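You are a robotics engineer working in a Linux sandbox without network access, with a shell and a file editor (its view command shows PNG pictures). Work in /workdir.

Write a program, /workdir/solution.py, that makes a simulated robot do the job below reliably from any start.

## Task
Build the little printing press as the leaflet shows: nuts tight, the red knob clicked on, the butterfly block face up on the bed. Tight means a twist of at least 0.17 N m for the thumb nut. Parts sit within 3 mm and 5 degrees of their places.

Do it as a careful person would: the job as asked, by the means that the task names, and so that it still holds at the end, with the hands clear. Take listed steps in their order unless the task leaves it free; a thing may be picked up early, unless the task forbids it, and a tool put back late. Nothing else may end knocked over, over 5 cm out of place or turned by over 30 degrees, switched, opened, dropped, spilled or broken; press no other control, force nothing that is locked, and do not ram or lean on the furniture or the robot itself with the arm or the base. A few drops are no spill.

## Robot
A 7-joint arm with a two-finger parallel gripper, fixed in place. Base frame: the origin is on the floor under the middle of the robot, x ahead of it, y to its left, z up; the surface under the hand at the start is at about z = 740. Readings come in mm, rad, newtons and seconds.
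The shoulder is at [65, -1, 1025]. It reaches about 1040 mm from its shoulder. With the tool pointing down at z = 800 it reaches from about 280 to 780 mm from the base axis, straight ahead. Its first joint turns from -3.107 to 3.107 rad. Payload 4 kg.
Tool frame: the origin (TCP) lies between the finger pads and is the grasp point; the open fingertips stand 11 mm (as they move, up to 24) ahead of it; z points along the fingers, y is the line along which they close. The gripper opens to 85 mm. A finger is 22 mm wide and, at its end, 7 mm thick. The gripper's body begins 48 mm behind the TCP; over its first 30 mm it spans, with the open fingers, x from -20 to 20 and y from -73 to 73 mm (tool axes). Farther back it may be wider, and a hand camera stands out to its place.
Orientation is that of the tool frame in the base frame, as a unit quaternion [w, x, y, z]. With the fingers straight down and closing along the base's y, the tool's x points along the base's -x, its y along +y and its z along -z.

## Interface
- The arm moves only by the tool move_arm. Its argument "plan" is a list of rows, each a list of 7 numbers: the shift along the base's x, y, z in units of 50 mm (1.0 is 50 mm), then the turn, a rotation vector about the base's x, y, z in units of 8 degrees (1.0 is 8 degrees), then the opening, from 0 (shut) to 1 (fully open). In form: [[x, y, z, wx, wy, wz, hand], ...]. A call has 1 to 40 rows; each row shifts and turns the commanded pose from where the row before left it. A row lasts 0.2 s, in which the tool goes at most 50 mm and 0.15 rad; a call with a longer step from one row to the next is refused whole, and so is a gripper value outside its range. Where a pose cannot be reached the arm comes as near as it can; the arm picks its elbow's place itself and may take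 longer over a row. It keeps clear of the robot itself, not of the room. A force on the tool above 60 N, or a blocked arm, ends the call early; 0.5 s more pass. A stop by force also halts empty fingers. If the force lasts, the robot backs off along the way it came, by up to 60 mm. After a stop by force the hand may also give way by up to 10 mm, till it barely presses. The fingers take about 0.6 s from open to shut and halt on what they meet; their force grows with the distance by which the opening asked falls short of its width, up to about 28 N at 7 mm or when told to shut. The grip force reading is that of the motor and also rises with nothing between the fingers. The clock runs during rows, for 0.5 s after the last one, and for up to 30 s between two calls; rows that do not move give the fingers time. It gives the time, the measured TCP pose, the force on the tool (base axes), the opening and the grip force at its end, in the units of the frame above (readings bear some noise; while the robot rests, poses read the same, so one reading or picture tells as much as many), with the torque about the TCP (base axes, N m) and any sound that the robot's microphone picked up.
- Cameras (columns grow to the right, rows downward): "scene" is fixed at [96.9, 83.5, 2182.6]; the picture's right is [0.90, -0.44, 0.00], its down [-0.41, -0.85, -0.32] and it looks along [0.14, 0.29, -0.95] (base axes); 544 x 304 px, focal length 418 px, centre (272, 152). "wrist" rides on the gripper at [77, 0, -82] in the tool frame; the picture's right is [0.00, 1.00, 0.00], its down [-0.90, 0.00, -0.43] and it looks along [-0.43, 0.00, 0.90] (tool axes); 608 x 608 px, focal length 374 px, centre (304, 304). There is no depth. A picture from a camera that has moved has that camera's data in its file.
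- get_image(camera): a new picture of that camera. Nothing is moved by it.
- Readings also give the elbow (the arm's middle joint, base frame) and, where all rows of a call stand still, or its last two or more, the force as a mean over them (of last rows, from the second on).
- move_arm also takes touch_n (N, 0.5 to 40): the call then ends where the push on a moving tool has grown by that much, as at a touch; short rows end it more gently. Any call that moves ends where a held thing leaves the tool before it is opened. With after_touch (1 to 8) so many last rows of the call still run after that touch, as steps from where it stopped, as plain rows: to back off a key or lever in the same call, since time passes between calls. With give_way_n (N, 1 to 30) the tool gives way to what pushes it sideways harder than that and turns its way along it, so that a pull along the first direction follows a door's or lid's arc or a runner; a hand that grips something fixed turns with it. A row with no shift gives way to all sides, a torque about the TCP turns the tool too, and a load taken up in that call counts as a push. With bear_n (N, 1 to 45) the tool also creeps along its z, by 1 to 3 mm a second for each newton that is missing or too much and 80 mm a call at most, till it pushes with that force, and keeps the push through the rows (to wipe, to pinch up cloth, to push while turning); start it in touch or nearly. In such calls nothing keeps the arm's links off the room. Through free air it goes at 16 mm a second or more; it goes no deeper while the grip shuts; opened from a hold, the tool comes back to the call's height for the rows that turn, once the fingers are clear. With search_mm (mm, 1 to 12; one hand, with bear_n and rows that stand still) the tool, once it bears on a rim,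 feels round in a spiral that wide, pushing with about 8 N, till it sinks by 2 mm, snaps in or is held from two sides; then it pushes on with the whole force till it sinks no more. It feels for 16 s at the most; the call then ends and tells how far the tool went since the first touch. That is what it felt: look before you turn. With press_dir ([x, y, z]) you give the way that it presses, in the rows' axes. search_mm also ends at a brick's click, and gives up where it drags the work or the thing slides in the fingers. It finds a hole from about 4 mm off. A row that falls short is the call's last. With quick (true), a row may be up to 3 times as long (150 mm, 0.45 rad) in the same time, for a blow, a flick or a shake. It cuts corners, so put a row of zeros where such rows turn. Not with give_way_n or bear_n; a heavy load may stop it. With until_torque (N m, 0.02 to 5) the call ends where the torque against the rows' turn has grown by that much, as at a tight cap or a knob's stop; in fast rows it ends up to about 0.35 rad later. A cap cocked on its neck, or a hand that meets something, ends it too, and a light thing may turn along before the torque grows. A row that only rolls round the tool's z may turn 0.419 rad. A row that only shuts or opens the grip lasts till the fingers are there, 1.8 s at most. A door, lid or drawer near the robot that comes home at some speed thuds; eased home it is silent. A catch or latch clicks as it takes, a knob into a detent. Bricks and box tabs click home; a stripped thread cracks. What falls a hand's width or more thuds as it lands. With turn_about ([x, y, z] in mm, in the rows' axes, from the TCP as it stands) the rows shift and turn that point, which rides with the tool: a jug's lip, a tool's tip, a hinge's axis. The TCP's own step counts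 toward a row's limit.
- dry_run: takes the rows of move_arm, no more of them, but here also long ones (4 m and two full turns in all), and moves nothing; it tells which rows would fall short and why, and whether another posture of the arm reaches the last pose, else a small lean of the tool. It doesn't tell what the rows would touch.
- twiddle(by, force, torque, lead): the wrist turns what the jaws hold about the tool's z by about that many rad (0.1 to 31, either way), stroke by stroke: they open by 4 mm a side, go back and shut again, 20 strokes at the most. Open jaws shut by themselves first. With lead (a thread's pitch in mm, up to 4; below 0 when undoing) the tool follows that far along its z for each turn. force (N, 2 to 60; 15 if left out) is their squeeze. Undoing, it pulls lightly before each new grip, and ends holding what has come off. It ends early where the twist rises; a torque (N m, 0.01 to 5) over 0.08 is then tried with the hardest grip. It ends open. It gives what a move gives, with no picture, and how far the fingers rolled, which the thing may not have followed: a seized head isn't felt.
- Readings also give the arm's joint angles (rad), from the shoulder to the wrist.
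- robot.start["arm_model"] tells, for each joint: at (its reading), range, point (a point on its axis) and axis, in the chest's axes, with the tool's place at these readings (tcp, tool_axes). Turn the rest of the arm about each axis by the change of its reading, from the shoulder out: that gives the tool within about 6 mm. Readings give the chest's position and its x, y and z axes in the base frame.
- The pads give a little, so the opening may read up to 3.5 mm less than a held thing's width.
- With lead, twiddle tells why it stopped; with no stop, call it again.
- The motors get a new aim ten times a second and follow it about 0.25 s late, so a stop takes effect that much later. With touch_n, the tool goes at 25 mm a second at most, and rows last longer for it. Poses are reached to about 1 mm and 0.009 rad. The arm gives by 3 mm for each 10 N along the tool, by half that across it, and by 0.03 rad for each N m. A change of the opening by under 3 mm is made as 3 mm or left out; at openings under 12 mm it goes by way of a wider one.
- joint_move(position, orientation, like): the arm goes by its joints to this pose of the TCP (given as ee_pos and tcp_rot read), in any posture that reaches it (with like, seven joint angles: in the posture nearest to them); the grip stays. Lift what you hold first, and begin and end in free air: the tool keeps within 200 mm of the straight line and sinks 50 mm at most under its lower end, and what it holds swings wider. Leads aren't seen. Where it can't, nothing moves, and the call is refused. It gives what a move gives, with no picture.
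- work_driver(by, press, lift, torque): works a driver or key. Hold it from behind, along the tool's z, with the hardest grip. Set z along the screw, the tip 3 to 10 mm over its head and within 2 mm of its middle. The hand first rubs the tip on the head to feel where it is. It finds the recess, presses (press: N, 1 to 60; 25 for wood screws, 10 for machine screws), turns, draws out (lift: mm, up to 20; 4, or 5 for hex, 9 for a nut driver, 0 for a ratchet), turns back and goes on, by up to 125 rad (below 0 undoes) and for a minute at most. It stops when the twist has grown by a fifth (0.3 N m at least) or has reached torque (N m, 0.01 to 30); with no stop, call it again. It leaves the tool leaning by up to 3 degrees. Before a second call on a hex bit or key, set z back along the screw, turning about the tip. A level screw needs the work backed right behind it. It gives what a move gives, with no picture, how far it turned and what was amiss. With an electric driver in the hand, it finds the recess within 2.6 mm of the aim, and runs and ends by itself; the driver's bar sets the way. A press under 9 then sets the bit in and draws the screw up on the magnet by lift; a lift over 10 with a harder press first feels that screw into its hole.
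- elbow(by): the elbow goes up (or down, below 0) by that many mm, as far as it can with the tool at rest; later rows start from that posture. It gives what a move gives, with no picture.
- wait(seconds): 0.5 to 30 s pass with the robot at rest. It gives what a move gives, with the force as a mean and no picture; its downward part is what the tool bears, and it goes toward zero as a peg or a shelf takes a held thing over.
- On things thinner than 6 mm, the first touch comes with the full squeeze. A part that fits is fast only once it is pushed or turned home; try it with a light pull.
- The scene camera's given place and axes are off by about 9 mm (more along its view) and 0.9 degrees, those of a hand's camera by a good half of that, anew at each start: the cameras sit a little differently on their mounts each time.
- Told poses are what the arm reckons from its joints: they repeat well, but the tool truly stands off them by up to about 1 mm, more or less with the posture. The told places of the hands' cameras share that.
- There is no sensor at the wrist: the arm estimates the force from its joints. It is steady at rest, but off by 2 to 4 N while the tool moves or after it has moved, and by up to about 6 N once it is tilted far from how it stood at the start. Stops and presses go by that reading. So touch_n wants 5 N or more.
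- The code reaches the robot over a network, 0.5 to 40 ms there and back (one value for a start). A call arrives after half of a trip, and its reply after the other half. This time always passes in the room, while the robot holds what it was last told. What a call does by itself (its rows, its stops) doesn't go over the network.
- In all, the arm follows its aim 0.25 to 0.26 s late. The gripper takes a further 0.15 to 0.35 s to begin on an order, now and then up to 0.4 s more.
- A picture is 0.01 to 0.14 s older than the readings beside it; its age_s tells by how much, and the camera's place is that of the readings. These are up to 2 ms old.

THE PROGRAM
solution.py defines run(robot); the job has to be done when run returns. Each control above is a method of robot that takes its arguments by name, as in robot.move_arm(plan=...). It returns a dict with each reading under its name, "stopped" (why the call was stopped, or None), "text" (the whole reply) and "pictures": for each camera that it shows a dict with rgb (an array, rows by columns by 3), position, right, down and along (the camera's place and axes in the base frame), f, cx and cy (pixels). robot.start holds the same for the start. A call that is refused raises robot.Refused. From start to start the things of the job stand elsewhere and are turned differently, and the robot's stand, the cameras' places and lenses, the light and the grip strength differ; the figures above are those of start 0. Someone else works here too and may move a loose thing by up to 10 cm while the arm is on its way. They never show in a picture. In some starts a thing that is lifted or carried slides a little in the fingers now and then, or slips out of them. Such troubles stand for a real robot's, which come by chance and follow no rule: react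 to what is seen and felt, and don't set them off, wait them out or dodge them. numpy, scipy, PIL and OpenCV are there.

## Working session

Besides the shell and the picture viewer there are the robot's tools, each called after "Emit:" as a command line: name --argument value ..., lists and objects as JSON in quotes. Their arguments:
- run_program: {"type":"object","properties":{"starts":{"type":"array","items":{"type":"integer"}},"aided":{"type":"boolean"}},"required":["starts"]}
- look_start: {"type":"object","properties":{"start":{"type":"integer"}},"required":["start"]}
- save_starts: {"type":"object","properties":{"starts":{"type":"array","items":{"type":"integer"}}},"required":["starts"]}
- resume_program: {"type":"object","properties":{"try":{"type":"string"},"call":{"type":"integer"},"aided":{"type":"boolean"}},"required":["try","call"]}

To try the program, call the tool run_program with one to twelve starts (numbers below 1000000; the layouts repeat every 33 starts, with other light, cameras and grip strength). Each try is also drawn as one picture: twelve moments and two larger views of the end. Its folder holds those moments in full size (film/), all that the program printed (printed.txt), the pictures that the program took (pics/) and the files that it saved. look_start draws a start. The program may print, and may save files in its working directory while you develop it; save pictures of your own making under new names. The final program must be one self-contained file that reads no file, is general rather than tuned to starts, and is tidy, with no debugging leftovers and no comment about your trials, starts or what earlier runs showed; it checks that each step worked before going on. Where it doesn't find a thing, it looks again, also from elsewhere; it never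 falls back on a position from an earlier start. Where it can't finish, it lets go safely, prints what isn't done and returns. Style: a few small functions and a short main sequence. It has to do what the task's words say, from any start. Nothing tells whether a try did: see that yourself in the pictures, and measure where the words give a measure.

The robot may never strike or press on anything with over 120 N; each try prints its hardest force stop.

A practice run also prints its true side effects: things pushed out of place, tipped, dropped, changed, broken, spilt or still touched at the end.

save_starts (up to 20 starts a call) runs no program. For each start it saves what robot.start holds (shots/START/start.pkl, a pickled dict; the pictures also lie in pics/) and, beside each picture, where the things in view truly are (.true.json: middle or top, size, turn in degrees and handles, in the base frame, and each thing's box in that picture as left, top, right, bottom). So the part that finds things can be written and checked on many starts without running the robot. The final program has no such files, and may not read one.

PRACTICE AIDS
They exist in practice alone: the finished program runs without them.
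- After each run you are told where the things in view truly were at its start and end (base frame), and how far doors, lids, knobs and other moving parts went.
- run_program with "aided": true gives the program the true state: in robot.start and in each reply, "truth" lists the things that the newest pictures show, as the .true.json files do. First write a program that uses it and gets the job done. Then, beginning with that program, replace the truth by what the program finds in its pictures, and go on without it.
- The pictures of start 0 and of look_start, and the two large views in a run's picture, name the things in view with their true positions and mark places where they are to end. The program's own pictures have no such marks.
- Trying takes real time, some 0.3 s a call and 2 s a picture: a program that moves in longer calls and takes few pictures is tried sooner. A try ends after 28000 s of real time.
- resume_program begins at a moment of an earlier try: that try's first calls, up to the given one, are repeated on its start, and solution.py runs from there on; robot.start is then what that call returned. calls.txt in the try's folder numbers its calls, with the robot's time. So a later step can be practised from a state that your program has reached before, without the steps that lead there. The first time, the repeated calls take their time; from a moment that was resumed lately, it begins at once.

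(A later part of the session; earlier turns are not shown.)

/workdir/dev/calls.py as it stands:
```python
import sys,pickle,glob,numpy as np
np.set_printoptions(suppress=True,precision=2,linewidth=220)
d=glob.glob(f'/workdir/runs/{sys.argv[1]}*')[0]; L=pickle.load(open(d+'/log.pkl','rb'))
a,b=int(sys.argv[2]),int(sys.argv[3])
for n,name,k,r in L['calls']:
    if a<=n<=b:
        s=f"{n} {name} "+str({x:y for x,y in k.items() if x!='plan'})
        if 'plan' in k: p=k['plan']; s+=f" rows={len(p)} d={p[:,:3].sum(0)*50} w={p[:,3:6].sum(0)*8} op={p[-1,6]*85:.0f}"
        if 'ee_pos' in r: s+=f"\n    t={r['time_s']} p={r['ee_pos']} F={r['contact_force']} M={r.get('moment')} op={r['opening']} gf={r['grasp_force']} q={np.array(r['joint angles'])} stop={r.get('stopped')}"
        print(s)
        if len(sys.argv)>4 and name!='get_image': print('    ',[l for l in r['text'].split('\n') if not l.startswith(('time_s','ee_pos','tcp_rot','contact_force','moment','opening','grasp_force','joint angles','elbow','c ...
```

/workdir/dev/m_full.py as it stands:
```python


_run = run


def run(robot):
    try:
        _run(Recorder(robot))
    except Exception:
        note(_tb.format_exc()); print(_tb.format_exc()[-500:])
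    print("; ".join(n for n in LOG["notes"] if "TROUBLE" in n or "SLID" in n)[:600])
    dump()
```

Emit:
run_program --starts '[198,206,210,213,216,219,221,223,225,227]' --aided true

```text
start 198: the program ran to its end; ended at 1064 s after 508 calls; force stops 0; side effects: none; picture: runs/024_start198/film.png
truly, at the start (base frame, mm): press base middle [291.0, 455.0, 813.0], turned -22.0 degrees; side frame middle [149.0, 655.0, 795.0], turned 103.0 degrees; bearing block middle [97.0, 698.0, 760.0], turned -175.0 degrees; bridge bar middle [170.0, 777.0, 752.0], turned -54.0 degrees; side frame middle [465.0, 420.0, 795.0], turned -39.0 degrees; bearing block middle [534.0, 375.0, 760.0], turned -12.0 degrees; bridge bar middle [319.0, 220.0, 754.0], turned -143.0 degrees; drive roller middle [353.0, 252.0, 774.0], turned -134.0 degrees; top roller middle [10.0, 567.0, 774.0], turned -133.0 degrees; press bed middle [118.0, 501.0, 753.0], turned -41.0 degrees; butterfly printing block middle [580.0, 296.0, 754.0], turned -112.0 degrees; thumb nut middle [9.0, 748.0, 755.0], turned 0.0 degrees; thumb nut middle [-12.0, 516.0, 755.0], turned 43.0 degrees; thumb nut middle [499.0, 301.0, 755.0], turned -177.0 degrees; thumb nut middle [422.0, 354.0, 755.0], turned 92.0 degrees; drive knob middle [454.0, 160.0, 781.0], turned -133.0 degrees
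truly, at the end (base frame, mm): press base middle [291.0, 456.0, 813.0], turned -22.0 degrees; side frame middle [249.0, 472.0, 811.0], turned 159.0 degrees; bearing block middle [249.0, 472.0, 846.0], turned 159.0 degrees; bridge bar middle [105.0, 521.0, 754.0], turned -35.0 degrees; side frame middle [332.0, 439.0, 811.0], turned -22.0 degrees; bearing block middle [332.0, 439.0, 846.0], turned -22.0 degrees; bridge bar middle [249.0, 472.0, 863.0], turned 158.0 degrees; drive roller middle [296.0, 454.0, 790.0], turned -112.0 degrees; top roller middle [290.0, 456.0, 828.0], turned 68.0 degrees; press bed middle [291.0, 457.0, 809.0], turned -22.0 degrees; butterfly printing block middle [580.0, 296.0, 754.0], turned -112.0 degrees; thumb nut middle [8.0, 748.0, 755.0], turned 0.0 degrees; thumb nut middle [-12.0, 516.0, 755.0], turned 43.0 degrees; thumb nut middle [498.0, 302.0, 755.0], turned -177.0 degrees; thumb nut middle [422.0, 355.0, 755.0], turned 92.0 degrees; drive knob middle [454.0, 160.0, 781.0], turned -133.0 degrees
Stopped: the bridge bar doesn't go into its place. Not done: bridge bar, bridge bar, thumb nut, thumb nut, thumb nut, thumb nut, knob, butterfly block
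136 t277 held SLID 0.66 [-0.6 -0.  -0. ] 0.76 [ 0.5 -1.5  0.8]; 207 t388 TROUBLE bridge bar the bridge bar is no longer where it was; 252 t474 TROUBLE bridge bar the arm didn't get to its aim; 325 t631 TROUBLE bridge bar the bridge bar doesn't go into its place; 329 t636 held SLID 0.71 [-0.2 -0.  -0. ] 0.85 [-0.1 -0.9 -1.3]; 383 t785 TROUBLE bridge bar the bridge bar doesn't go into its place; 387 t790 held SLID 0.70 [ 0. -0. -0.] 0.85 [ 0.3 -1.4 -1.3]; 441 t918 TROUBLE bridge bar the bridge bar doesn't go into its place; 499 t1051 TROUBLE bridge bar the bridge bar doesn't go into its place; 5

start 206: the program ran to its end; ended at 1628 s after 534 calls; force stops 0; side effects: none; picture: runs/024_start206/film.png
truly, at the start (base frame, mm): press base middle [471.0, 36.0, 813.0], turned -5.0 degrees; side frame middle [550.0, 171.0, 795.0], turned 75.0 degrees; bearing block middle [284.0, 276.0, 751.0], turned 163.0 degrees; bridge bar middle [644.0, 280.0, 747.0], turned 163.0 degrees; side frame middle [560.0, -184.0, 795.0], turned -21.0 degrees; bearing block middle [483.0, -273.0, 760.0], turned 88.0 degrees; bridge bar middle [526.0, -334.0, 754.0], turned -150.0 degrees; drive roller middle [377.0, -166.0, 774.0], turned 179.0 degrees; top roller middle [377.0, 300.0, 774.0], turned 179.0 degrees; press bed middle [385.0, 190.0, 753.0], turned 89.0 degrees; butterfly printing block middle [474.0, -179.0, 754.0], turned 35.0 degrees; thumb nut middle [462.0, 424.0, 755.0], turned -79.0 degrees; thumb nut middle [600.0, 299.0, 755.0], turned -3.0 degrees; thumb nut middle [532.0, -272.0, 755.0], turned 169.0 degrees; thumb nut middle [582.0, -336.0, 755.0], turned -1.0 degrees; drive knob middle [377.0, -303.0, 781.0], turned 180.0 degrees
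truly, at the end (base frame, mm): press base middle [470.0, 36.0, 813.0], turned -5.0 degrees; side frame middle [425.0, 40.0, 811.0], turned -4.0 degrees; bearing block middle [425.0, 40.0, 846.0], turned 176.0 degrees; bridge bar middle [426.0, 41.0, 863.0], turned 175.0 degrees; side frame middle [514.0, 32.0, 811.0], turned -6.0 degrees; bearing block middle [514.0, 32.0, 846.0], turned 174.0 degrees; bridge bar middle [514.0, 32.0, 863.0], turned -5.0 degrees; drive roller middle [475.0, 35.0, 790.0], turned -94.0 degrees; top roller middle [470.0, 35.0, 828.0], turned 85.0 degrees; press bed middle [469.0, 33.0, 809.0], turned 176.0 degrees; butterfly printing block middle [465.0, -19.0, 818.0], turned -5.0 degrees; thumb nut middle [427.0, 65.0, 874.0], turned -135.0 degrees; thumb nut middle [516.0, 57.0, 874.0], turned -24.0 degrees; thumb nut middle [423.0, 15.0, 874.0], turned 172.0 degrees; thumb nut middle [512.0, 7.0, 874.0], turned 2.0 degrees; drive knob middle [534.0, 31.0, 790.0], turned -95.0 degrees
224 t444 TROUBLE bridge bar a pose is out of reach; 430 t1426 held SLID 0.67 [-1.  0. -0.] 0.79 [-0.6 -0.5 -1.5]; 442 t1489 TROUBLE knob the arm didn't get to its aim; 443 t1490 TROUBLE knob the arm didn't get to its aim

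start 210: the program ran to its end; ended at 1663 s after 479 calls; force stops 0; side effects: none; picture: runs/024_start210/film.png
truly, at the start (base frame, mm): press base middle [363.0, 326.0, 813.0], turned 139.0 degrees; side frame middle [435.0, 521.0, 795.0], turned -153.0 degrees; bearing block middle [144.0, 698.0, 750.0], turned 51.0 degrees; bridge bar middle [283.0, 659.0, 754.0], turned -100.0 degrees; side frame middle [551.0, 334.0, 795.0], turned -146.0 degrees; bearing block middle [636.0, 274.0, 760.0], turned -57.0 degrees; bridge bar middle [545.0, 149.0, 754.0], turned 136.0 degrees; drive roller middle [456.0, 138.0, 774.0], turned -137.0 degrees; top roller middle [135.0, 476.0, 774.0], turned -137.0 degrees; press bed middle [239.0, 402.0, 753.0], turned -44.0 degrees; butterfly printing block middle [506.0, 218.0, 754.0], turned 87.0 degrees; thumb nut middle [134.0, 652.0, 755.0], turned 85.0 degrees; thumb nut middle [218.0, 274.0, 755.0], turned 33.0 degrees; thumb nut middle [486.0, 21.0, 755.0], turned -140.0 degrees; thumb nut middle [685.0, 222.0, 755.0], turned -92.0 degrees; drive knob middle [551.0, 40.0, 781.0], turned -137.0 degrees
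truly, at the end (base frame, mm): press base middle [363.0, 326.0, 813.0], turned 139.0 degrees; side frame middle [329.0, 356.0, 811.0], turned -41.0 degrees; bearing block middle [329.0, 356.0, 846.0], turned -41.0 degrees; bridge bar middle [330.0, 356.0, 863.0], turned -42.0 degrees; side frame middle [396.0, 297.0, 811.0], turned 137.0 degrees; bearing block middle [396.0, 297.0, 846.0], turned -42.0 degrees; bridge bar middle [397.0, 297.0, 863.0], turned 139.0 degrees; top roller middle [363.0, 325.0, 828.0], turned 49.0 degrees; press bed middle [364.0, 327.0, 809.0], turned -41.0 degrees; butterfly printing block middle [399.0, 368.0, 818.0], turned 139.0 degrees; thumb nut middle [346.0, 375.0, 874.0], turned 43.0 degrees; thumb nut middle [413.0, 316.0, 874.0], turned -5.0 degrees; thumb nut middle [313.0, 337.0, 874.0], turned -120.0 degrees; thumb nut middle [380.0, 278.0, 874.0], turned -78.0 degrees; drive knob middle [315.0, 369.0, 790.0], turned 48.0 degrees; press board middle [375.0, 346.0, 753.0], turned -46.0 degrees
93 t213 held SLID 0.57 [ 0. -0. -0.] 0.72 [ 1.  -1.4  0.6]; 152 t303 TROUBLE bearing block the bearing block is no longer where it was

start 213: the program ran to its end; ended at 1665 s after 578 calls; force stops 0; side effects: none; picture: runs/024_start213/film.png
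truly, at the start (base frame, mm): press base middle [319.0, 517.0, 813.0], turned -45.0 degrees; side frame middle [403.0, 612.0, 795.0], turned 35.0 degrees; bearing block middle [145.0, 855.0, 760.0], turned 171.0 degrees; bridge bar middle [19.0, 549.0, 754.0], turned 3.0 degrees; side frame middle [491.0, 438.0, 795.0], turned -15.0 degrees; bearing block middle [520.0, 372.0, 760.0], turned -81.0 degrees; bridge bar middle [598.0, 266.0, 754.0], turned 112.0 degrees; drive roller middle [384.0, 290.0, 774.0], turned -135.0 degrees; top roller middle [54.0, 620.0, 774.0], turned -135.0 degrees; press bed middle [248.0, 631.0, 753.0], turned -44.0 degrees; butterfly printing block middle [390.0, 383.0, 754.0], turned -23.0 degrees; thumb nut middle [-1.0, 794.0, 746.0], turned 57.0 degrees; thumb nut middle [206.0, 766.0, 755.0], turned 46.0 degrees; thumb nut middle [402.0, 177.0, 755.0], turned -177.0 degrees; thumb nut middle [497.0, 271.0, 755.0], turned -35.0 degrees; drive knob middle [481.0, 194.0, 781.0], turned -135.0 degrees
truly, at the end (base frame, mm): press base middle [318.0, 518.0, 813.0], turned -45.0 degrees; side frame middle [288.0, 549.0, 811.0], turned 135.0 degrees; bearing block middle [350.0, 487.0, 846.0], turned 135.0 degrees; bridge bar middle [287.0, 549.0, 863.0], turned -45.0 degrees; side frame middle [350.0, 487.0, 811.0], turned 135.0 degrees; bearing block middle [288.0, 550.0, 846.0], turned -45.0 degrees; bridge bar middle [350.0, 486.0, 863.0], turned 135.0 degrees; drive roller middle [324.0, 513.0, 790.0], turned -135.0 degrees; top roller middle [319.0, 518.0, 828.0], turned -135.0 degrees; press bed middle [319.0, 519.0, 809.0], turned 135.0 degrees; butterfly printing block middle [280.0, 480.0, 818.0], turned -45.0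 degrees; thumb nut middle [305.0, 567.0, 874.0], turned -152.0 degrees; thumb nut middle [269.0, 531.0, 874.0], turned 28.0 degrees; thumb nut middle [332.0, 469.0, 874.0], turned -168.0 degrees; thumb nut middle [368.0, 504.0, 874.0], turned -23.0 degrees; press board middle [297.0, 496.0, 753.0], turned -45.0 degrees
96 t241 held SLID 0.51 [-0.6 -0.  -0. ] 0.69 [ 0.7 -2.1  0.8]; 158 t340 held SLID 0.63 [-0.2 -0.  -0. ] 0.74 [ 0.9 -1.5  0.8]; 323 t601 TROUBLE thumb nut the thumb nut is no longer where it was; 508 t1538 held SLID 0.44 [-0.7  0.  -0. ] 0.60 [-1.2 -3.4 21. ]; 541 t1615 held SLID 0.40 [-0.2  0.   0. ] 0.64 [0.1 0.9 6. ]

start 216: the program ran to its end; ended at 1697 s after 663 calls; force stops 0; side effects: none; picture: runs/024_start216/film.png
truly, at the start (base frame, mm): press base middle [390.0, 446.0, 813.0], turned -45.0 degrees; side frame middle [536.0, 557.0, 760.0], turned 57.0 degrees; bearing block middle [226.0, 638.0, 760.0], turned 94.0 degrees; bridge bar middle [135.0, 764.0, 751.0], turned -175.0 degrees; side frame middle [517.0, 373.0, 795.0], turned -156.0 degrees; bearing block middle [579.0, 258.0, 760.0], turned -83.0 degrees; bridge bar middle [648.0, 256.0, 754.0], turned -19.0 degrees; drive roller middle [454.0, 220.0, 774.0], turned -135.0 degrees; top roller middle [125.0, 549.0, 774.0], turned -135.0 degrees; press bed middle [231.0, 478.0, 753.0], turned -43.0 degrees; butterfly printing block middle [443.0, 304.0, 754.0], turned 133.0 degrees; thumb nut middle [42.0, 564.0, 755.0], turned -82.0 degrees; thumb nut middle [209.0, 780.0, 755.0], turned 106.0 degrees; thumb nut middle [334.0, 203.0, 751.0], turned -40.0 degrees; thumb nut middle [424.0, 138.0, 755.0], turned 165.0 degrees; drive knob middle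 [552.0, 123.0, 781.0], turned -135.0 degrees
truly, at the end (base frame, mm): press base middle [390.0, 446.0, 813.0], turned -45.0 degrees; side frame middle [421.0, 415.0, 811.0], turned 135.0 degrees; bridge bar middle [421.0, 414.0, 863.0], turned 135.0 degrees; side frame middle [358.0, 478.0, 811.0], turned -45.0 degrees; bridge bar middle [359.0, 478.0, 863.0], turned -45.0 degrees; top roller middle [391.0, 446.0, 828.0], turned -135.0 degrees; press bed middle [389.0, 446.0, 809.0], turned -45.0 degrees; butterfly printing block middle [443.0, 304.0, 754.0], turned 133.0 degrees; thumb nut middle [340.0, 460.0, 874.0], turned -127.0 degrees; thumb nut middle [376.0, 495.0, 874.0], turned -83.0 degrees; thumb nut middle [334.0, 203.0, 751.0], turned -40.0 degrees; thumb nut middle [439.0, 432.0, 874.0], turned 180.0 degrees; drive knob middle [552.0, 123.0, 781.0], turned -135.0 degrees; press board middle [368.0, 425.0, 753.0], turned -45.0 degrees
Stopped: the thumb nut can't be taken. Not done: thumb nut, knob, butterfly block
92 t209 held SLID 0.32 [-1.3  0.  -0. ] 0.78 [-2.3  3.5 -3.1]; 108 t234 TROUBLE side frame stopped in row 3: the held thing left the tool; the commanded pose is now the measured one; 206 t400 held SLID 0.63 [0.1 0.  0. ] 0.73 [ 0.7 -0.6  1. ]; 277 t509 TROUBLE bridge bar the fingers missed the bridge bar; 350 t643 held SLID 0.59 [ 1.6 -0.  -0. ] 0.76 [ 2.1 -2.2 -3.5]; 481 t1190 held SLID 0.45 [1.4 0.  0. ] 0.80 [-2.4  5.1  0.4]; 522 t1435 TROUBLE thumb nut the thumb nut can't be taken; 550 t1485 TROUBLE thumb nut the thumb nut can't be taken; 578 t1536 TROUBLE thumb nut the thumb nut can't be

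start 219: the program ran to its end; ended at 1886 s after 654 calls; force stops 0; side effects: none; picture: runs/024_start219/film.png
truly, at the start (base frame, mm): press base middle [483.0, 363.0, 813.0], turned -131.0 degrees; side frame middle [518.0, 494.0, 795.0], turned 41.0 degrees; bearing block middle [175.0, 364.0, 751.0], turned -135.0 degrees; bridge bar middle [260.0, 623.0, 754.0], turned -160.0 degrees; side frame middle [618.0, 163.0, 795.0], turned -66.0 degrees; bearing block middle [433.0, 147.0, 760.0], turned 157.0 degrees; bridge bar middle [740.0, 209.0, 754.0], turned -42.0 degrees; drive roller middle [525.0, 149.0, 774.0], turned -136.0 degrees; top roller middle [196.0, 478.0, 774.0], turned -136.0 degrees; press bed middle [309.0, 441.0, 753.0], turned -48.0 degrees; butterfly printing block middle [581.0, 253.0, 754.0], turned -59.0 degrees; thumb nut middle [194.0, 607.0, 755.0], turned 57.0 degrees; thumb nut middle [205.0, 691.0, 746.0], turned 15.0 degrees; thumb nut middle [771.0, 166.0, 755.0], turned 98.0 degrees; thumb nut middle [524.0, 231.0, 755.0], turned 46.0 degrees; drive knob middle [622.0, 53.0, 781.0], turned -135.0 degrees
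truly, at the end (base frame, mm): press base middle [483.0, 363.0, 813.0], turned -131.0 degrees; side frame middle [513.0, 397.0, 811.0], turned 49.0 degrees; bridge bar middle [454.0, 330.0, 863.0], turned 49.0 degrees; side frame middle [454.0, 329.0, 811.0], turned 49.0 degrees; bridge bar middle [512.0, 397.0, 863.0], turned -131.0 degrees; top roller middle [484.0, 362.0, 828.0], turned 139.0 degrees; press bed middle [484.0, 363.0, 809.0], turned -131.0 degrees; butterfly printing block middle [581.0, 253.0, 754.0], turned -59.0 degrees; thumb nut middle [531.0, 380.0, 874.0], turned 11.0 degrees; thumb nut middle [435.0, 345.0, 874.0], turned 87.0 degrees; thumb nut middle [473.0, 313.0, 874.0], turned 104.0 degrees; thumb nut middle [493.0, 413.0, 874.0], turned 120.0 degrees; drive knob middle [622.0, 53.0, 781.0], turned -135.0 degrees; press board middle [439.0, 354.0, 753.0], turned -45.0 degrees
Stopped: the knob can't be taken. Not done: knob, butterfly block
49 t124 held SLID 0.64 [-0.1  0.  -0. ] 0.77 [-0.7  0.6 -0.2]; 92 t207 held SLID 0.41 [ 0.2 -0.  -0. ] 0.64 [ 1.6 -1.9  0.6]; 113 t244 held SLID 0.53 [-0.6 -0.   0. ] 0.70 [-0.1 -1.2 -0.4]; 134 t274 held SLID 0.43 [ 0.2 -0.   0. ] 0.68 [ 1.2 -1.9  0.5]; 230 t420 TROUBLE bridge bar stopped in row 22: the held thing left the tool; the commanded pose is now the measured one; 292 t525 held SLID 0.56 [1.1 0.  0. ] 0.77 [-0.1  2.4 -0.2]; 345 t779 TROUBLE thumb nut stopped in row 5: the held thing left the tool; the commanded pose is now the measured one; 488 t1498 TROUBLE knob the knob can't be take

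start 221: the program ran to its end; ended at 1815 s after 680 calls; force stops 0; side effects: none; picture: runs/024_start221/film.png
truly, at the start (base frame, mm): press base middle [300.0, 476.0, 813.0], turned -46.0 degrees; side frame middle [260.0, 666.0, 795.0], turned 68.0 degrees; bearing block middle [59.0, 827.0, 751.0], turned 109.0 degrees; bridge bar middle [180.0, 767.0, 754.0], turned -32.0 degrees; side frame middle [617.0, 309.0, 795.0], turned 43.0 degrees; bearing block middle [557.0, 258.0, 760.0], turned -68.0 degrees; bridge bar middle [398.0, 98.0, 754.0], turned 7.0 degrees; drive roller middle [362.0, 248.0, 774.0], turned -135.0 degrees; top roller middle [36.0, 582.0, 774.0], turned -136.0 degrees; press bed middle [141.0, 509.0, 753.0], turned -44.0 degrees; butterfly printing block middle [544.0, 355.0, 754.0], turned 165.0 degrees; thumb nut middle [8.0, 773.0, 746.0], turned 147.0 degrees; thumb nut middle [121.0, 668.0, 755.0], turned -139.0 degrees; thumb nut middle [504.0, 405.0, 755.0], turned -83.0 degrees; thumb nut middle [441.0, 421.0, 755.0], turned 0.0 degrees; drive knob middle [458.0, 151.0, 781.0], turned -136.0 degrees
truly, at the end (base frame, mm): press base middle [300.0, 476.0, 813.0], turned -46.0 degrees; side frame middle [269.0, 508.0, 811.0], turned 135.0 degrees; bearing block middle [331.0, 444.0, 846.0], turned 133.0 degrees; bridge bar middle [268.0, 508.0, 863.0], turned 134.0 degrees; side frame middle [330.0, 444.0, 811.0], turned 133.0 degrees; bearing block middle [269.0, 509.0, 846.0], turned -45.0 degrees; bridge bar middle [331.0, 443.0, 863.0], turned -46.0 degrees; drive roller middle [305.0, 471.0, 790.0], turned -136.0 degrees; top roller middle [300.0, 476.0, 828.0], turned -136.0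 degrees; press bed middle [297.0, 474.0, 809.0], turned -46.0 degrees; butterfly printing block middle [260.0, 439.0, 818.0], turned -45.0 degrees; thumb nut middle [313.0, 427.0, 874.0], turned -60.0 degrees; thumb nut middle [286.0, 525.0, 874.0], turned 168.0 degrees; thumb nut middle [349.0, 462.0, 874.0], turned -41.0 degrees; thumb nut middle [251.0, 490.0, 874.0], turned 18.0 degrees; drive knob middle [345.0, 429.0, 790.0], turned -136.0 degrees
71 t173 held SLID 0.49 [-0.5  0.   0. ] 0.76 [-1.5  4.1 -0.3]; 94 t215 held SLID 0.54 [ 0.1 -0.   0. ] 0.70 [ 1.4 -1.7  0.7]; 138 t286 held SLID 0.58 [-0.4 -0.  -0. ] 0.73 [ 0.8 -1.7  0.6]; 234 t445 TROUBLE bearing block stopped in row 8: the held thing left the tool; the commanded pose is now the measured one; 348 t635 held SLID 0.54 [-0.6  0.  -0. ] 0.80 [-0.7  0.  14.3]; 418 t740 TROUBLE thumb nut stopped in row 4: the held thing left the tool; the commanded pose is now the measured one; 567 t1479 TROUBLE thumb nut stopped in row 3: the held thing left the tool; the commanded pose is now th

start 223: the program ran to its end; ended at 2086 s after 633 calls; force stops 0; side effects: none; picture: runs/024_start223/film.png
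truly, at the start (base frame, mm): press base middle [417.0, 57.0, 813.0], turned -177.0 degrees; side frame middle [511.0, 323.0, 795.0], turned -87.0 degrees; bearing block middle [302.0, 177.0, 760.0], turned 166.0 degrees; bridge bar middle [302.0, 387.0, 754.0], turned 147.0 degrees; side frame middle [583.0, -279.0, 795.0], turned 93.0 degrees; bearing block middle [575.0, -38.0, 760.0], turned 55.0 degrees; bridge bar middle [540.0, -236.0, 754.0], turned 76.0 degrees; drive roller middle [377.0, -116.0, 774.0], turned 179.0 degrees; top roller middle [377.0, 350.0, 774.0], turned 179.0 degrees; press bed middle [431.0, 230.0, 753.0], turned 93.0 degrees; butterfly printing block middle [587.0, -109.0, 754.0], turned -42.0 degrees; thumb nut middle [386.0, 467.0, 755.0], turned 144.0 degrees; thumb nut middle [570.0, 459.0, 755.0], turned 67.0 degrees; thumb nut middle [328.0, -204.0, 755.0], turned -79.0 degrees; thumb nut middle [438.0, -245.0, 755.0], turned 173.0 degrees; drive knob middle [377.0, -253.0, 781.0], turned 180.0 degrees
truly, at the end (base frame, mm): press base middle [415.0, 57.0, 813.0], turned -177.0 degrees; side frame middle [370.0, 55.0, 811.0], turned -177.0 degrees; bearing block middle [370.0, 55.0, 846.0], turned -177.0 degrees; bridge bar middle [460.0, 59.0, 863.0], turned -178.0 degrees; side frame middle [460.0, 59.0, 811.0], turned -178.0 degrees; bearing block middle [460.0, 59.0, 846.0], turned -178.0 degrees; bridge bar middle [370.0, 54.0, 863.0], turned -177.0 degrees; drive roller middle [421.0, 58.0, 790.0], turned -87.0 degrees; top roller middle [415.0, 57.0, 828.0], turned 92.0 degrees; press bed middle [415.0, 55.0, 809.0], turned -177.0 degrees; butterfly printing block middle [418.0, 2.0, 818.0], turned 3.0 degrees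; thumb nut middle [370.0, 80.0, 874.0], turned 95.0 degrees; thumb nut middle [461.0, 34.0, 874.0], turned 21.0 degrees; thumb nut middle [372.0, 30.0, 874.0], turned -66.0 degrees; thumb nut middle [459.0, 84.0, 874.0], turned -174.0 degrees; drive knob middle [479.0, 61.0, 790.0], turned -87.0 degrees
94 t210 held SLID 0.50 [ 1.2 -0.  -0. ] 0.72 [ 2.6 -1.9 -0. ]; 111 t238 TROUBLE bed stopped in row 3: the held thing left the tool; the commanded pose is now the measured one; 243 t464 TROUBLE bridge bar stopped in row 11: the held thing left the tool; the commanded pose is now the measured one; 307 t566 TROUBLE bridge bar stopped in row 9: the held thing left the tool; the commanded pose is now the measured one; 456 t1479 TROUBLE thumb nut the thumb nut is no longer where it was; 531 t1871 held SLID 0.63 [-0.4 -0.  -0. ] 0.76 [ 0.5 -1.1 -1.7]; 542 t1948 TROUBLE knob the knob doesn't go into i

start 225: the program ran to its end; ended at 1921 s after 593 calls; force stops 0; side effects: none; picture: runs/024_start225/film.png
truly, at the start (base frame, mm): press base middle [542.0, 239.0, 813.0], turned -46.0 degrees; side frame middle [474.0, 393.0, 795.0], turned -6.0 degrees; bearing block middle [345.0, 430.0, 760.0], turned -102.0 degrees; bridge bar middle [335.0, 611.0, 747.0], turned 143.0 degrees; side frame middle [849.0, 48.0, 795.0], turned -71.0 degrees; bearing block middle [692.0, 145.0, 760.0], turned 113.0 degrees; bridge bar middle [628.0, -138.0, 752.0], turned -117.0 degrees; drive roller middle [604.0, 11.0, 774.0], turned -136.0 degrees; top roller middle [279.0, 345.0, 774.0], turned -136.0 degrees; press bed middle [383.0, 273.0, 753.0], turned -44.0 degrees; butterfly printing block middle [778.0, -53.0, 754.0], turned -32.0 degrees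; thumb nut middle [215.0, 435.0, 755.0], turned -149.0 degrees; thumb nut middle [441.0, 504.0, 755.0], turned -90.0 degrees; thumb nut middle [628.0, 143.0, 755.0], turned -97.0 degrees; thumb nut middle [671.0, 42.0, 755.0], turned 73.0 degrees; drive knob middle [700.0, -86.0, 781.0], turned -136.0 degrees
truly, at the end (base frame, mm): press base middle [542.0, 239.0, 813.0], turned -46.0 degrees; side frame middle [511.0, 271.0, 811.0], turned -46.0 degrees; bearing block middle [574.0, 207.0, 846.0], turned -46.0 degrees; bridge bar middle [511.0, 271.0, 863.0], turned 134.0 degrees; side frame middle [574.0, 207.0, 811.0], turned -46.0 degrees; bearing block middle [511.0, 272.0, 846.0], turned 134.0 degrees; bridge bar middle [573.0, 207.0, 863.0], turned -46.0 degrees; top roller middle [542.0, 239.0, 828.0], turned 44.0 degrees; press bed middle [542.0, 239.0, 809.0], turned -46.0 degrees; butterfly printing block middle [503.0, 201.0, 818.0], turned -46.0 degrees; thumb nut middle [555.0, 190.0, 874.0], turned 132.0 degrees; thumb nut middle [529.0, 288.0, 874.0], turned -140.0 degrees; thumb nut middle [493.0, 254.0, 874.0], turned -88.0 degrees; thumb nut middle [591.0, 224.0, 874.0], turned 84.0 degrees; drive knob middle [588.0, 193.0, 790.0], turned -136.0 degrees; press board middle [521.0, 218.0, 753.0], turned -46.0 degrees
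Not done: a thumb nut didn't come tight.
49 t126 TROUBLE side frame stopped in row 4: the held thing left the tool; the commanded pose is now the measured one; 167 t350 held SLID 0.66 [-0.8 -0.   0. ] 0.76 [-0.5 -1.  -0.1]; 188 t382 held SLID 0.52 [ 0.4 -0.  -0. ] 0.69 [ 1.8 -2.1  0.8]; 267 t506 held SLID 0.35 [-0.2  0.  -0. ] 0.74 [ -1.8   1.5 -12.1]; 391 t950 held SLID 0.64 [1. 0. 0.] 0.74 [-1.3  3.4  0.1]; 491 t1765 held SLID 0.37 [ 0.2  0.  -0. ] 0.60 [-1.8  2.  -2.5]; 515 t1801 held SLID 0.43 [ 0.1 -0.  -0. ] 0.65 [ 1.8 -2.  -4.7]; 539 t1837 TROUBLE butterfly block stopped in row 4: the held thing left the tool; the commanded po

start 227: the program ran to its end; ended at 1882 s after 620 calls; force stops 0; side effects: none; picture: runs/024_start227/film.png
truly, at the start (base frame, mm): press base middle [326.0, 416.0, 813.0], turned -125.0 degrees; side frame middle [175.0, 638.0, 795.0], turned -118.0 degrees; bearing block middle [425.0, 571.0, 750.0], turned 67.0 degrees; bridge bar middle [66.0, 757.0, 751.0], turned 150.0 degrees; side frame middle [642.0, 249.0, 795.0], turned 98.0 degrees; bearing block middle [443.0, 233.0, 760.0], turned -50.0 degrees; bridge bar middle [464.0, 331.0, 754.0], turned -143.0 degrees; drive roller middle [384.0, 220.0, 774.0], turned -136.0 degrees; top roller middle [54.0, 549.0, 774.0], turned -136.0 degrees; press bed middle [160.0, 478.0, 753.0], turned -43.0 degrees; butterfly printing block middle [425.0, 76.0, 754.0], turned 25.0 degrees; thumb nut middle [48.0, 651.0, 755.0], turned -115.0 degrees; thumb nut middle [-25.0, 492.0, 751.0], turned 130.0 degrees; thumb nut middle [556.0, 266.0, 755.0], turned -76.0 degrees; thumb nut middle [594.0, 209.0, 755.0], turned 40.0 degrees; drive knob middle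 [481.0, 123.0, 781.0], turned -135.0 degrees
truly, at the end (base frame, mm): press base middle [326.0, 416.0, 813.0], turned -125.0 degrees; side frame middle [300.0, 380.0, 811.0], turned -125.0 degrees; bearing block middle [352.0, 454.0, 846.0], turned 55.0 degrees; bridge bar middle [352.0, 452.0, 863.0], turned 55.0 degrees; side frame middle [352.0, 453.0, 811.0], turned 55.0 degrees; bearing block middle [301.0, 380.0, 846.0], turned 55.0 degrees; bridge bar middle [300.0, 381.0, 863.0], turned -125.0 degrees; drive roller middle [329.0, 422.0, 790.0], turned -36.0 degrees; top roller middle [326.0, 416.0, 828.0], turned 145.0 degrees; press bed middle [326.0, 418.0, 809.0], turned 55.0 degrees; butterfly printing block middle [372.0, 385.0, 818.0], turned 55.0 degrees; thumb nut middle [331.0, 467.0, 874.0], turned -152.0 degrees; thumb nut middle [279.0, 394.0, 874.0], turned 168.0 degrees; thumb nut middle [321.0, 366.0, 874.0], turned -56.0 degrees; thumb nut middle [372.0, 438.0, 874.0], turned 59.0 degrees; drive knob middle [364.0, 469.0, 790.0], turned -36.0 degrees
Not done: a thumb nut didn't come tight.
45 t109 TROUBLE side frame stopped in row 3: the held thing left the tool; the commanded pose is now the measured one; 46 t110 TROUBLE side frame stopped in row 1: the held thing left the tool; the commanded pose is now the measured one; 101 t214 TROUBLE side frame stopped in row 4: the held thing left the tool; the commanded pose is now the measured one; 198 t387 held SLID 0.64 [-0.1 -0.  -0. ] 0.75 [ 0.9 -1.3  0.7]; 248 t467 held SLID 0.67 [-0.3  0.   0. ] 0.79 [-2.2  2.5  2.5]; 264 t491 TROUBLE bearing block the bearing block is no longer where it was; 352 t624 held SLID 0.66 [0.5 0.  0. ]
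```

```bash
cd /workdir && sort -k2 -n dev/load.txt | tail -2; pkill -f "seq 1 400"
sed -i 's/    print("; ".join(n for n in LOG\["notes"\] if "TROUBLE" in n or "SLID" in n)\[:600\])/    print(sum("TROUBLE" in n for n in LOG["notes"]), "troubles")/' dev/m_full.py
awk '$1>=195 && $1<=335' runs/024_start198/notes.txt | cut -c1-150; python dev/calls.py 024_start198 249 252 | cut -c1-260
```

```text
19:20:26 2404 1580 12.68
19:20:16 2408 1576 12.81
195 t369 base 0.69 [ 0.1 -0.1 -0. ]
195 t369 SEATED bearing block [ 0.4 -0.8 -0.   0.3 -0.6  0.2] 0.81 1.0
203 t380 examine bridge bar bridge bar 0.85 280 [ 0.3  0.  -0.3] 1
203 t380 shift bridge bar 72 0 0 0
207 t388 last look 0.06 [-1.3  2.7  0.   0.   0.  -0.1]
207 t388 TROUBLE bridge bar the bridge bar is no longer where it was
228 t415 found 15
235 t434 examine bridge bar bridge bar 0.83 263 [ 0.2 -0.2  0.1] 0
239 t439 last look 0.84 [-0.  -0.1 -0.   0.   0.  -0.1]
246 t449 held  0.79 [-0.7 -0.   0. ] 0.80 [-0.2 -0.9  0.8]
246 t449 base 0.82 [ 0.1 -0.3  0. ]
248 t452 insert bridge bar 0 [ 0.5  0.4  7.2 -0.1 -0.  -0. ] [0.5, -0.9, 1.4] 
250 t471 insert bridge bar 1 [ 0.5  0.1 -1.   0.6 -0.2 -0.3] [-1.6, -0.7, 1.7] 
252 t474 TROUBLE bridge bar the arm didn't get to its aim
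272 t498 found 14
279 t520 examine bridge bar bridge bar 0.85 292 [-0.2 -0.  -0.5] 10
279 t520 shift bridge bar 14 10 25 25
283 t529 last look 0.83 [ 0.2  0.3  0.   0.  -0.   0.1]
291 t542 held  0.86 [-0.2 -0.  -0. ] 0.85 [ 0.1 -0.6  2. ]
303 t559 examine bridge bar bridge bar 0.83 263 [-1.1 -0.4  0.8] 1
307 t566 last look 0.87 [-0.1  0.  -0.   0.  -0.  -0.1]
314 t575 held  0.74 [-0.  0.  0.] 0.69 [ 0.2 -0.4  0.7]
314 t575 base 0.76 [ 0.1  0.3 -0.1]
316 t578 insert bridge bar 0 [ 0.1 -0.4  9.9  0.   0.1 -0.2] [0.6, -0.4, 2.3] 
318 t585 insert bridge bar 1 [ 0.  -1.5  9.6  1.  -0.3 -0.5] [0.0, 0.1, 0.4] 
320 t603 insert bridge bar 2 [-0.8 -0.5  9.1  0.9 -0.7  0. ] [0.7, -0.7, 0.7] 
322 t613 insert bridge bar 3 [-0.6 -0.1  8.9  1.  -0.6  0.2] [0.6, -0.9, 0.6] 
324 t630 insert bridge bar 4 [-0.9 -0.3  8.8  1.6 -1.7 -0.9] [1.2, -0.9, 1.8] 
325 t631 TROUBLE bridge bar the bridge bar doesn't go into its place
329 t636 held SLID 0.71 [-0.2 -0.  -0. ] 0.85 [-0.1 -0.9 -1.3]
249 move_arm {'bear_n': 9, 'search_mm': 3, 'press_dir': [-0.0, -0.0, -1.0]} rows=3 d=[0. 0. 0.] w=[0. 0. 0.] op=0
    t=469.6 p=[250.4, 472.8, 883.9] F=[-6.0, 1.1, 9.1] M=[0.11, 0.27, 0.13] op=14.0 gf=41.0 q=[ 1.38  0.63  0.3   1.55 -0.21  0.98  0.16] stop=None
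250 move_arm {'touch_n': 7} rows=1 d=[0.   0.   0.19] w=[0. 0. 0.] op=0
    t=470.7 p=[250.5, 472.9, 884.1] F=[-1.6, -0.7, 1.7] M=[0.33, -0.15, -0.16] op=14.0 gf=40.8 q=[ 1.37  0.63  0.3   1.54 -0.21  0.99  0.17] stop=stopped in row 1: the force on the tool changed by as much as was asked; the commanded pose now lies on the row's 
251 move_arm {} rows=3 d=[0. 0. 0.] w=[0. 0. 0.] op=20
    t=472.4 p=[251.9, 472.1, 883.3] F=[0.8, -0.6, 0.4] M=[0.18, 0.04, 0.03] op=20.0 gf=0.0 q=[ 1.38  0.63  0.31  1.54 -0.2   0.99  0.15] stop=None
252 move_arm {} rows=5 d=[-0.3  -0.52 45.  ] w=[-0.  0. -0.] op=20
    t=473.9 p=[254.7, 469.7, 925.6] F=[0.5, -0.5, -1.7] M=[0.05, 0.28, -0.08] op=20.0 gf=0.1 q=[ 1.38  0.57  0.31  1.49 -0.17  1.09  0.14] stop=None
```

```bash
cd /workdir && python dev/calls.py 024_start198 248 250 t | grep -v "^    t=" | cut -c1-700; cat > dev/t_feel.py <<'EOF'
import sys,pickle,glob,numpy as np
np.set_printoptions(suppress=True,precision=1,linewidth=220)
for d in sorted(glob.glob('/workdir/runs/02[34]*/log.pkl')):
    C=pickle.load(open(d,'rb'))['calls']
    for i,(n,name,k,r) in enumerate(C):
        if 'search_mm' in k and 'search_mm' not in C[i+2][2] and 'plan' in C[i+3][2] and C[i+2][2]['plan'][0,6]>0:
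            p=lambda j:np.array(C[i+j][3]['ee_pos'])
            cmd=sum(C[i+j][2]['plan'][:,:3].sum(0)*50 for j in(2,3))
            t=[l for l in r['text'].split('\n') if 'felt' in l or 'search' in l or 'touch' in l]
            print(d[18:30],n,'dt',round(r['time_s']-C[i-1][3]['time_s']),'moved',p(0)-p(-1),'F',np.array(r['contact_force']),'drift',(p(3)-p(1)-cmd),str(t)[2:90])
EOF
python dev/t_feel.py
```

```text
248 move_arm {'touch_n': 7} rows=1 d=[  0.     0.   -25.71] w=[0. 0. 0.] op=0
     ["joints allow a turn about the tool's z of: [3.84, -3.84]", "stopped in row 1: the force on the tool changed by as much as was asked; the commanded pose now lies on the row's line, as far along as the tool got"]
249 move_arm {'bear_n': 9, 'search_mm': 3, 'press_dir': [-0.0, -0.0, -1.0]} rows=3 d=[0. 0. 0.] w=[0. 0. 0.] op=0
     ['mean force: [0.23, -0.61, 8.02]', "joints allow a turn about the tool's z of: [3.84, -3.84]", 'the tool went since the first touch: [0.1, -0.4, -0.4]']
250 move_arm {'touch_n': 7} rows=1 d=[0.   0.   0.19] w=[0. 0. 0.] op=0
     ["joints allow a turn about the tool's z of: [3.84, -3.84]", "stopped in row 1: the force on the tool changed by as much as was asked; the commanded pose now lies on the row's line, as far along as the tool got"]
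start170/log 287 dt 5 moved [ -1.6  -0.1 -13.8] F [-0.1 -0.8  3.7] drift [ 0.3  0.1 -0.8] the tool went since the first touch: [-1.4, 0.1, -13.0]']
start170/log 360 dt 7 moved [-0.5 -1.3 -7.4] F [-0.3  1.2  1.2] drift [-0.2 -1.   0. ] the tool went since the first touch: [-0.4, -1.6, 0.0]']
start171/log 74 dt 11 moved [  0.6  -2.5 -80.6] F [ 0.7 -0.9 -0.2] drift [-0.1 -0.4 -0.5] the tool went since the first touch: [1.0, -2.3, -80.6]']
start171/log 96 dt 12 moved [ -0.6   0.6 -80.2] F [ 1.3 -0.5 -0.3] drift [ 0.1  0.2 -1.3] the tool went since the first touch: [-0.3, 0.7, -80.1]']
start171/log 292 dt 9 moved [ -3.4  -0.5 -12.9] F [ 2.4 -0.2  3.1] drift [0.3 0.4 1.5] the tool went since the first touch: [-3.5, -0.8, -12.9]']
start171/log 364 dt 18 moved [-0.6  0.7 -8.6] F [ 1.2 -3.9 11.8] drift [-1.6  0.3 -4.6] the tool went since the first touch: [-0.2, 0.9, -0.4]']
start172/log 55 dt 12 moved [ -1.5   0.8 -79.9] F [ 2.4 -1.3 -0.9] drift [-0.3 -0.7 -2. ] the tool went since the first touch: [-1.8, 0.6, -80.0]']
start172/log 78 dt 11 moved [ -2.   -0.2 -79.6] F [-0.6 -2.  -1.1] drift [-0.4 -0.2  0.3] the tool went since the first touch: [-2.4, 0.0, -79.7]']
start172/log 284 dt 18 moved [ 0.7 -0.3 -8.2] F [-10.8   1.3   9.5] drift [ 0.  -0.3  0. ] the tool went since the first touch: [0.1, -0.1, -0.6]']
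start178/log 303 dt 5 moved [ -1.7   1.7 -12.9] F [ 1.8 -0.7  1.6] drift [0.2 0.1 0.6] the tool went since the first touch: [-1.6, 1.9, -12.9]']
start198/log 52 dt 14 moved [  0.2   0.3 -80.3] F [ 0.2 -0.9 -1.6] drift [-0.  -0.1 -1.5] the tool went since the first touch: [0.1, -0.1, -80.3]']
start198/log 74 dt 10 moved [  1.2  -1.6 -80.8] F [ 1.2 -1.  -0.3] drift [ 0.3 -0.2 -1.2] the tool went since the first touch: [1.1, -1.6, -80.4]']
start198/log 164 dt 5 moved [  1.1  -2.  -12.6] F [-1.3  0.7  1.3] drift [-0.3 -0.4 -0.6] the tool went since the first touch: [0.8, -2.1, -12.8]']
start198/log 191 dt 7 moved [  0.7  -2.3 -12.8] F [ 1.2 -0.7  0.8] drift [ 0.  -0.1 -0.5] the tool went since the first touch: [0.5, -2.4, -12.8]']
start198/log 249 dt 18 moved [-0.2 -0.4 -8.4] F [-6.   1.1  9.1] drift [ 4.5 -2.7 -3.5] the tool went since the first touch: [0.1, -0.4, -0.4]']
start206/log 56 dt 18 moved [ 0.5 -0.7 -9.8] F [-0.6  1.4  2.4] drift [-0.2  1.3 -1.6] the tool went since the first touch: [0.3, -0.6, -2.5]']
start206/log 78 dt 12 moved [  0.3  -0.2 -80.2] F [ 1.2  3.  -0.8] drift [-0.3  0.2 -1.2] 
start206/log 122 dt 11 moved [-1.3 -4.9 -1.8] F [-1.   3.  -0.2] drift [-0.3 -0.1 -1.4] the tool went since the first touch: [-1.6, -4.8, -1.8]']
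start206/log 170 dt 5 moved [ -2.3  -0.1 -12.7] F [2.  2.3 0.2] drift [-0.1  0.1 -1. ] the tool went since the first touch: [-2.1, -0.4, -12.8]']
start210/log 52 dt 11 moved [  0.5   1.4 -80.1] F [-1.2  0.9 -1. ] drift [ 0.2  0.2 -1.5] the tool went since the first touch: [0.2, 1.6, -79.8]']
start210/log 268 dt 3 moved [ 0.4  0.3 -7.9] F [-0.4  0.2  0.7] drift [ 0.2 -0.1 -0.7] the tool went since the first touch: [0.8, 0.4, -8.2]']Traceback (most recent call last):
  File "/workdir/dev/t_feel.py", line 6, in <module>
    if 'search_mm' in k and 'search_mm' not in C[i+2][2] and 'plan' in C[i+3][2] and C[i+2][2]['plan'][0,6]>0:
                                                                                     ~~~~~~~~~^^^^^^^^
KeyError: 'plan'
```

```bash
cd /workdir && grep -E "bed" runs/024_start{206,221}/notes.txt | cut -d: -f2 | cut -c1-140; awk '$1>=205 && $1<=226 || $1>=410 && $1<=505' runs/024_start206/notes.txt | cut -c1-140; python dev/calls.py 024_start206 430 444 | cut -c1-200 | grep -v get_image
```

```text
108 t249 examine bed bed 0.9 507 [-13.4   0.3  -0.1] 0
121 t270 insert bed 0 [0.  0.2 2.5 0.2 0.1 0.1] [-1.1, 0.7, 0.2] 
123 t282 insert bed 1 [-0.7 -4.8  0.4  0.3 -0.8  0.7] [-0.5, 2.9, 2.0] 
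126 t285 SEATED bed [-0.  -0.7  0.7 -0.5  0.2  0.5] 0.81 1.9
533 t1626 END bed [-0.3 -3.3 -0.6  0.2  0.5  0.6] 0.88
104 t233 examine bed bed 0.78 322 [-0.4  0.   0.4] 0
117 t253 insert bed 0 [ 0.1  0.4  2.9  0.3 -0.  -0.1] [-0.4, -1.6, 5.3] 
119 t261 insert bed 1 [ 0.7 -4.7  0.   0.1  0.4 -0.6] [1.1, -0.9, -0.5] 
122 t264 SEATED bed [-0.1  0.2  1.1 -0.4 -0.2 -0.6] 0.79 2.1
679 t1813 END bed [ 0.  -3.4  0.1  0.3 -0.9 -0.6] 0.78
207 t415 examine bridge bar bridge bar 0.84 259 [-0.  -0.1 -0.8] 89
207 t415 shift bridge bar 72 30 25 35
211 t425 last look 0.75 [-0.4  0.2 -0.   0.   0.  -0.1]
219 t437 held  0.89 [ 0.6  0.  -0. ] 0.90 [ -6.7   7.2 -11.9]
224 t444 TROUBLE bridge bar a pose is out of reach
411 t1393 stub 0.7 [ 0.6  0.1  0.7  0.  -0.  -0. ]
418 t1405 examine knob knob 0.66 86 [ 0.2  0.4 -0. ] 1
422 t1411 last look 0.66 [ 0.4 -1.  -0.  -0.   0.  -1.2]
430 t1426 held SLID 0.67 [-1.  0. -0.] 0.79 [-0.6 -0.5 -1.5]
430 t1426 base 0.56 [ 0.3 -0.3 -0. ]
432 t1429 insert knob 0 [ 8.3  0.3  1.1  0.  -0.4  0.1] [0.5, 3.5, 2.8] 
434 t1447 insert knob 1 [ 7.7  2.5  0.3 -2.1 -1.1 -0.1] [0.0, 1.9, 0.4] 
436 t1465 insert knob 2 [ 7.1  3.5 -1.8 -2.6 -2.5  0.1] [0.9, 4.3, 0.5] 
438 t1483 insert knob 3 [ 6.3 -1.6  1.9  1.2 -3.  -0.3] [1.8, 1.5, 0.6] 
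439 t1484 push 12 6.3 [12.0, 1.8, -1.7] 
440 t1485 push 18 5.7 [25.2, 1.5, -6.0] 
441 t1486 push 25 5.3 [25.9, 1.6, -2.2] 
442 t1489 TROUBLE knob the arm didn't get to its aim
443 t1490 TROUBLE knob the arm didn't get to its aim
446 t1497 held  0.78 [ 0.1 -0.   0. ] 0.82 [0.1 0.1 0.8]
471 t1531 found 15
475 t1542 stub 0.68 [ 0.   0.1  0.7 -0.  -0.   0. ]
482 t1554 examine knob knob 0.79 150 [-0.1  0.1  1. ] 1
486 t1560 last look 0.63 [ 0.5 -0.2 -0.   0.  -0.  -1.6]
494 t1574 held  0.65 [-0. -0.  0.] 0.72 [-0.9  1.1  1.6]
494 t1574 base 0.53 [1.7 0.2 0. ]
496 t1576 insert knob 0 [-0.8 -0.4  0.2  0.1  0.1 -0.2] [2.0, 2.3, -1.9] 
497 t1577 push 12 -2.4 [8.5, -0.1, -0.4] snap
498 t1579 pull -2.2 [-2.1, 0.6, 0.5] snap
501 t1582 base 0.54 [-1.8 -0.1 -0. ]
501 t1582 SEATED knob [-0.4  0.2  0.1 -0.1 -0.9  0.3] 0.7 0.6
431 move_arm {} rows=4 d=[-14.14   0.78   0.2 ] w=[-0.15 -1.44 -0.13] op=0
    t=1427.4 p=[561.9, 28.6, 807.0] F=[2.2, 2.3, 0.9] M=[-0.25, 0.33, 0.1] op=43.9 gf=40.6 q=[ 0.12  0.87  0.15  1.35 -0.15  1.17 -0.02] stop=None
432 move_arm {'touch_n': 7} rows=1 d=[-19.71   1.7   -0.  ] w=[0. 0. 0.] op=0
    t=1428.9 p=[551.5, 29.7, 807.5] F=[0.5, 3.5, 2.8] M=[-0.38, -0.23, 0.12] op=43.9 gf=39.7 q=[ 0.12  0.85  0.15  1.4  -0.15  1.14 -0.02] stop=stopped in row 1: the force on the tool changed by as mu
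433 move_arm {'bear_n': 9, 'search_mm': 3, 'press_dir': [-0.9962986733996384, 0.08595898068805842, -8.379255130221213e-05]} rows=3 d=[0. 0. 0.] w=[0. 0. 0.] op=0
    t=1446.0 p=[551.3, 32.0, 806.6] F=[6.9, 2.8, 4.2] M=[-0.26, -0.14, 0.04] op=43.9 gf=39.8 q=[ 0.15  0.85  0.16  1.39 -0.12  1.14 -0.06] stop=None
434 move_arm {'touch_n': 7} rows=1 d=[-8.9   0.77 -0.  ] w=[0. 0. 0.] op=0
    t=1447.1 p=[551.1, 32.0, 806.7] F=[0.0, 1.9, 0.4] M=[-0.15, -0.1, 0.01] op=43.9 gf=40.5 q=[ 0.15  0.84  0.16  1.41 -0.12  1.12 -0.06] stop=stopped in row 1: the force on the tool changed by as muc
435 move_arm {'bear_n': 9, 'search_mm': 3, 'press_dir': [-0.9962986733996384, 0.08595898068805842, -8.379255130221213e-05]} rows=3 d=[0. 0. 0.] w=[0. 0. 0.] op=0
    t=1464.2 p=[550.8, 33.1, 804.3] F=[10.2, 5.3, 1.2] M=[-0.41, 0.18, 0.06] op=43.9 gf=40.2 q=[ 0.16  0.84  0.15  1.42 -0.11  1.1  -0.08] stop=None
436 move_arm {'touch_n': 7} rows=1 d=[-8.31  0.72 -0.  ] w=[0. 0. 0.] op=0
    t=1465.2 p=[550.6, 33.0, 804.6] F=[0.9, 4.3, 0.5] M=[-0.52, 0.03, 0.11] op=43.9 gf=40.5 q=[ 0.16  0.83  0.15  1.44 -0.11  1.08 -0.08] stop=stopped in row 1: the force on the tool changed by as muc
437 move_arm {'bear_n': 9, 'search_mm': 3, 'press_dir': [-0.9962986733996384, 0.08595898068805842, -8.379255130221213e-05]} rows=3 d=[0. 0. 0.] w=[0. 0. 0.] op=0
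    t=1482.3 p=[549.3, 28.5, 807.8] F=[8.3, 4.5, 1.3] M=[-0.6, 0.16, 0.04] op=43.9 gf=39.9 q=[ 0.1   0.81  0.12  1.46 -0.13  1.06 -0.03] stop=None
438 move_arm {'touch_n': 7} rows=1 d=[-7.21  0.62 -0.  ] w=[0. 0. 0.] op=0
    t=1483.3 p=[549.3, 28.0, 808.3] F=[1.8, 1.5, 0.6] M=[-0.16, 0.04, -0.02] op=43.9 gf=40.5 q=[ 0.09  0.81  0.11  1.46 -0.14  1.06 -0.02] stop=stopped in row 1: the force on the tool changed by as mu
439 move_arm {'touch_n': 12} rows=1 d=[-5.98  0.52 -0.  ] w=[0. 0. 0.] op=0
    t=1484.1 p=[549.3, 28.2, 808.4] F=[12.0, 1.8, -1.7] M=[-0.3, -0.08, -0.01] op=43.9 gf=39.7 q=[ 0.09  0.81  0.11  1.47 -0.14  1.05 -0.02] stop=None
440 move_arm {'touch_n': 18} rows=1 d=[-7.97  0.69 -0.  ] w=[0. 0. 0.] op=0
    t=1484.9 p=[548.7, 28.1, 808.9] F=[25.2, 1.5, -6.0] M=[-0.44, -0.23, 0.01] op=43.9 gf=40.2 q=[ 0.09  0.79  0.11  1.5  -0.14  1.02 -0.02] stop=None
441 move_arm {'touch_n': 25} rows=1 d=[-10.29   0.89  -0.  ] w=[0. 0. 0.] op=0
    t=1485.8 p=[548.3, 28.1, 809.3] F=[25.9, 1.6, -2.2] M=[-0.46, -0.53, 0.06] op=43.9 gf=40.2 q=[ 0.09  0.77  0.11  1.54 -0.14  0.97 -0.01] stop=None
442 move_arm {} rows=11 d=[18.08 -0.47 -1.41] w=[-0.28  3.07  0.2 ] op=0
    t=1488.6 p=[549.6, 28.5, 807.9] F=[15.2, 0.1, -1.0] M=[-0.39, -0.02, 0.06] op=43.9 gf=40.5 q=[ 0.09  0.84  0.11  1.41 -0.13  1.13 -0.02] stop=None
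443 move_arm {} rows=4 d=[  0.     0.   126.36] w=[-0. -0.  0.] op=0
    t=1489.9 p=[542.2, 30.1, 932.5] F=[0.5, 3.4, 0.9] M=[-0.37, 0.14, -0.06] op=43.9 gf=40.2 q=[ 0.09  0.69  0.12  1.27 -0.11  1.44 -0.05] stop=None
444 move_arm {} rows=21 d=[-163.96 -330.7     1.66] w=[-7.93 -7.93 92.65] op=0
    t=1494.6 p=[379.1, -300.2, 935.7] F=[-1.6, 2.7, -0.3] M=[-0.25, -0.29, 0.03] op=43.9 gf=40.4 q=[-0.71  0.34 -0.12  1.86  0.32  0.84  1.95] stop=None
```

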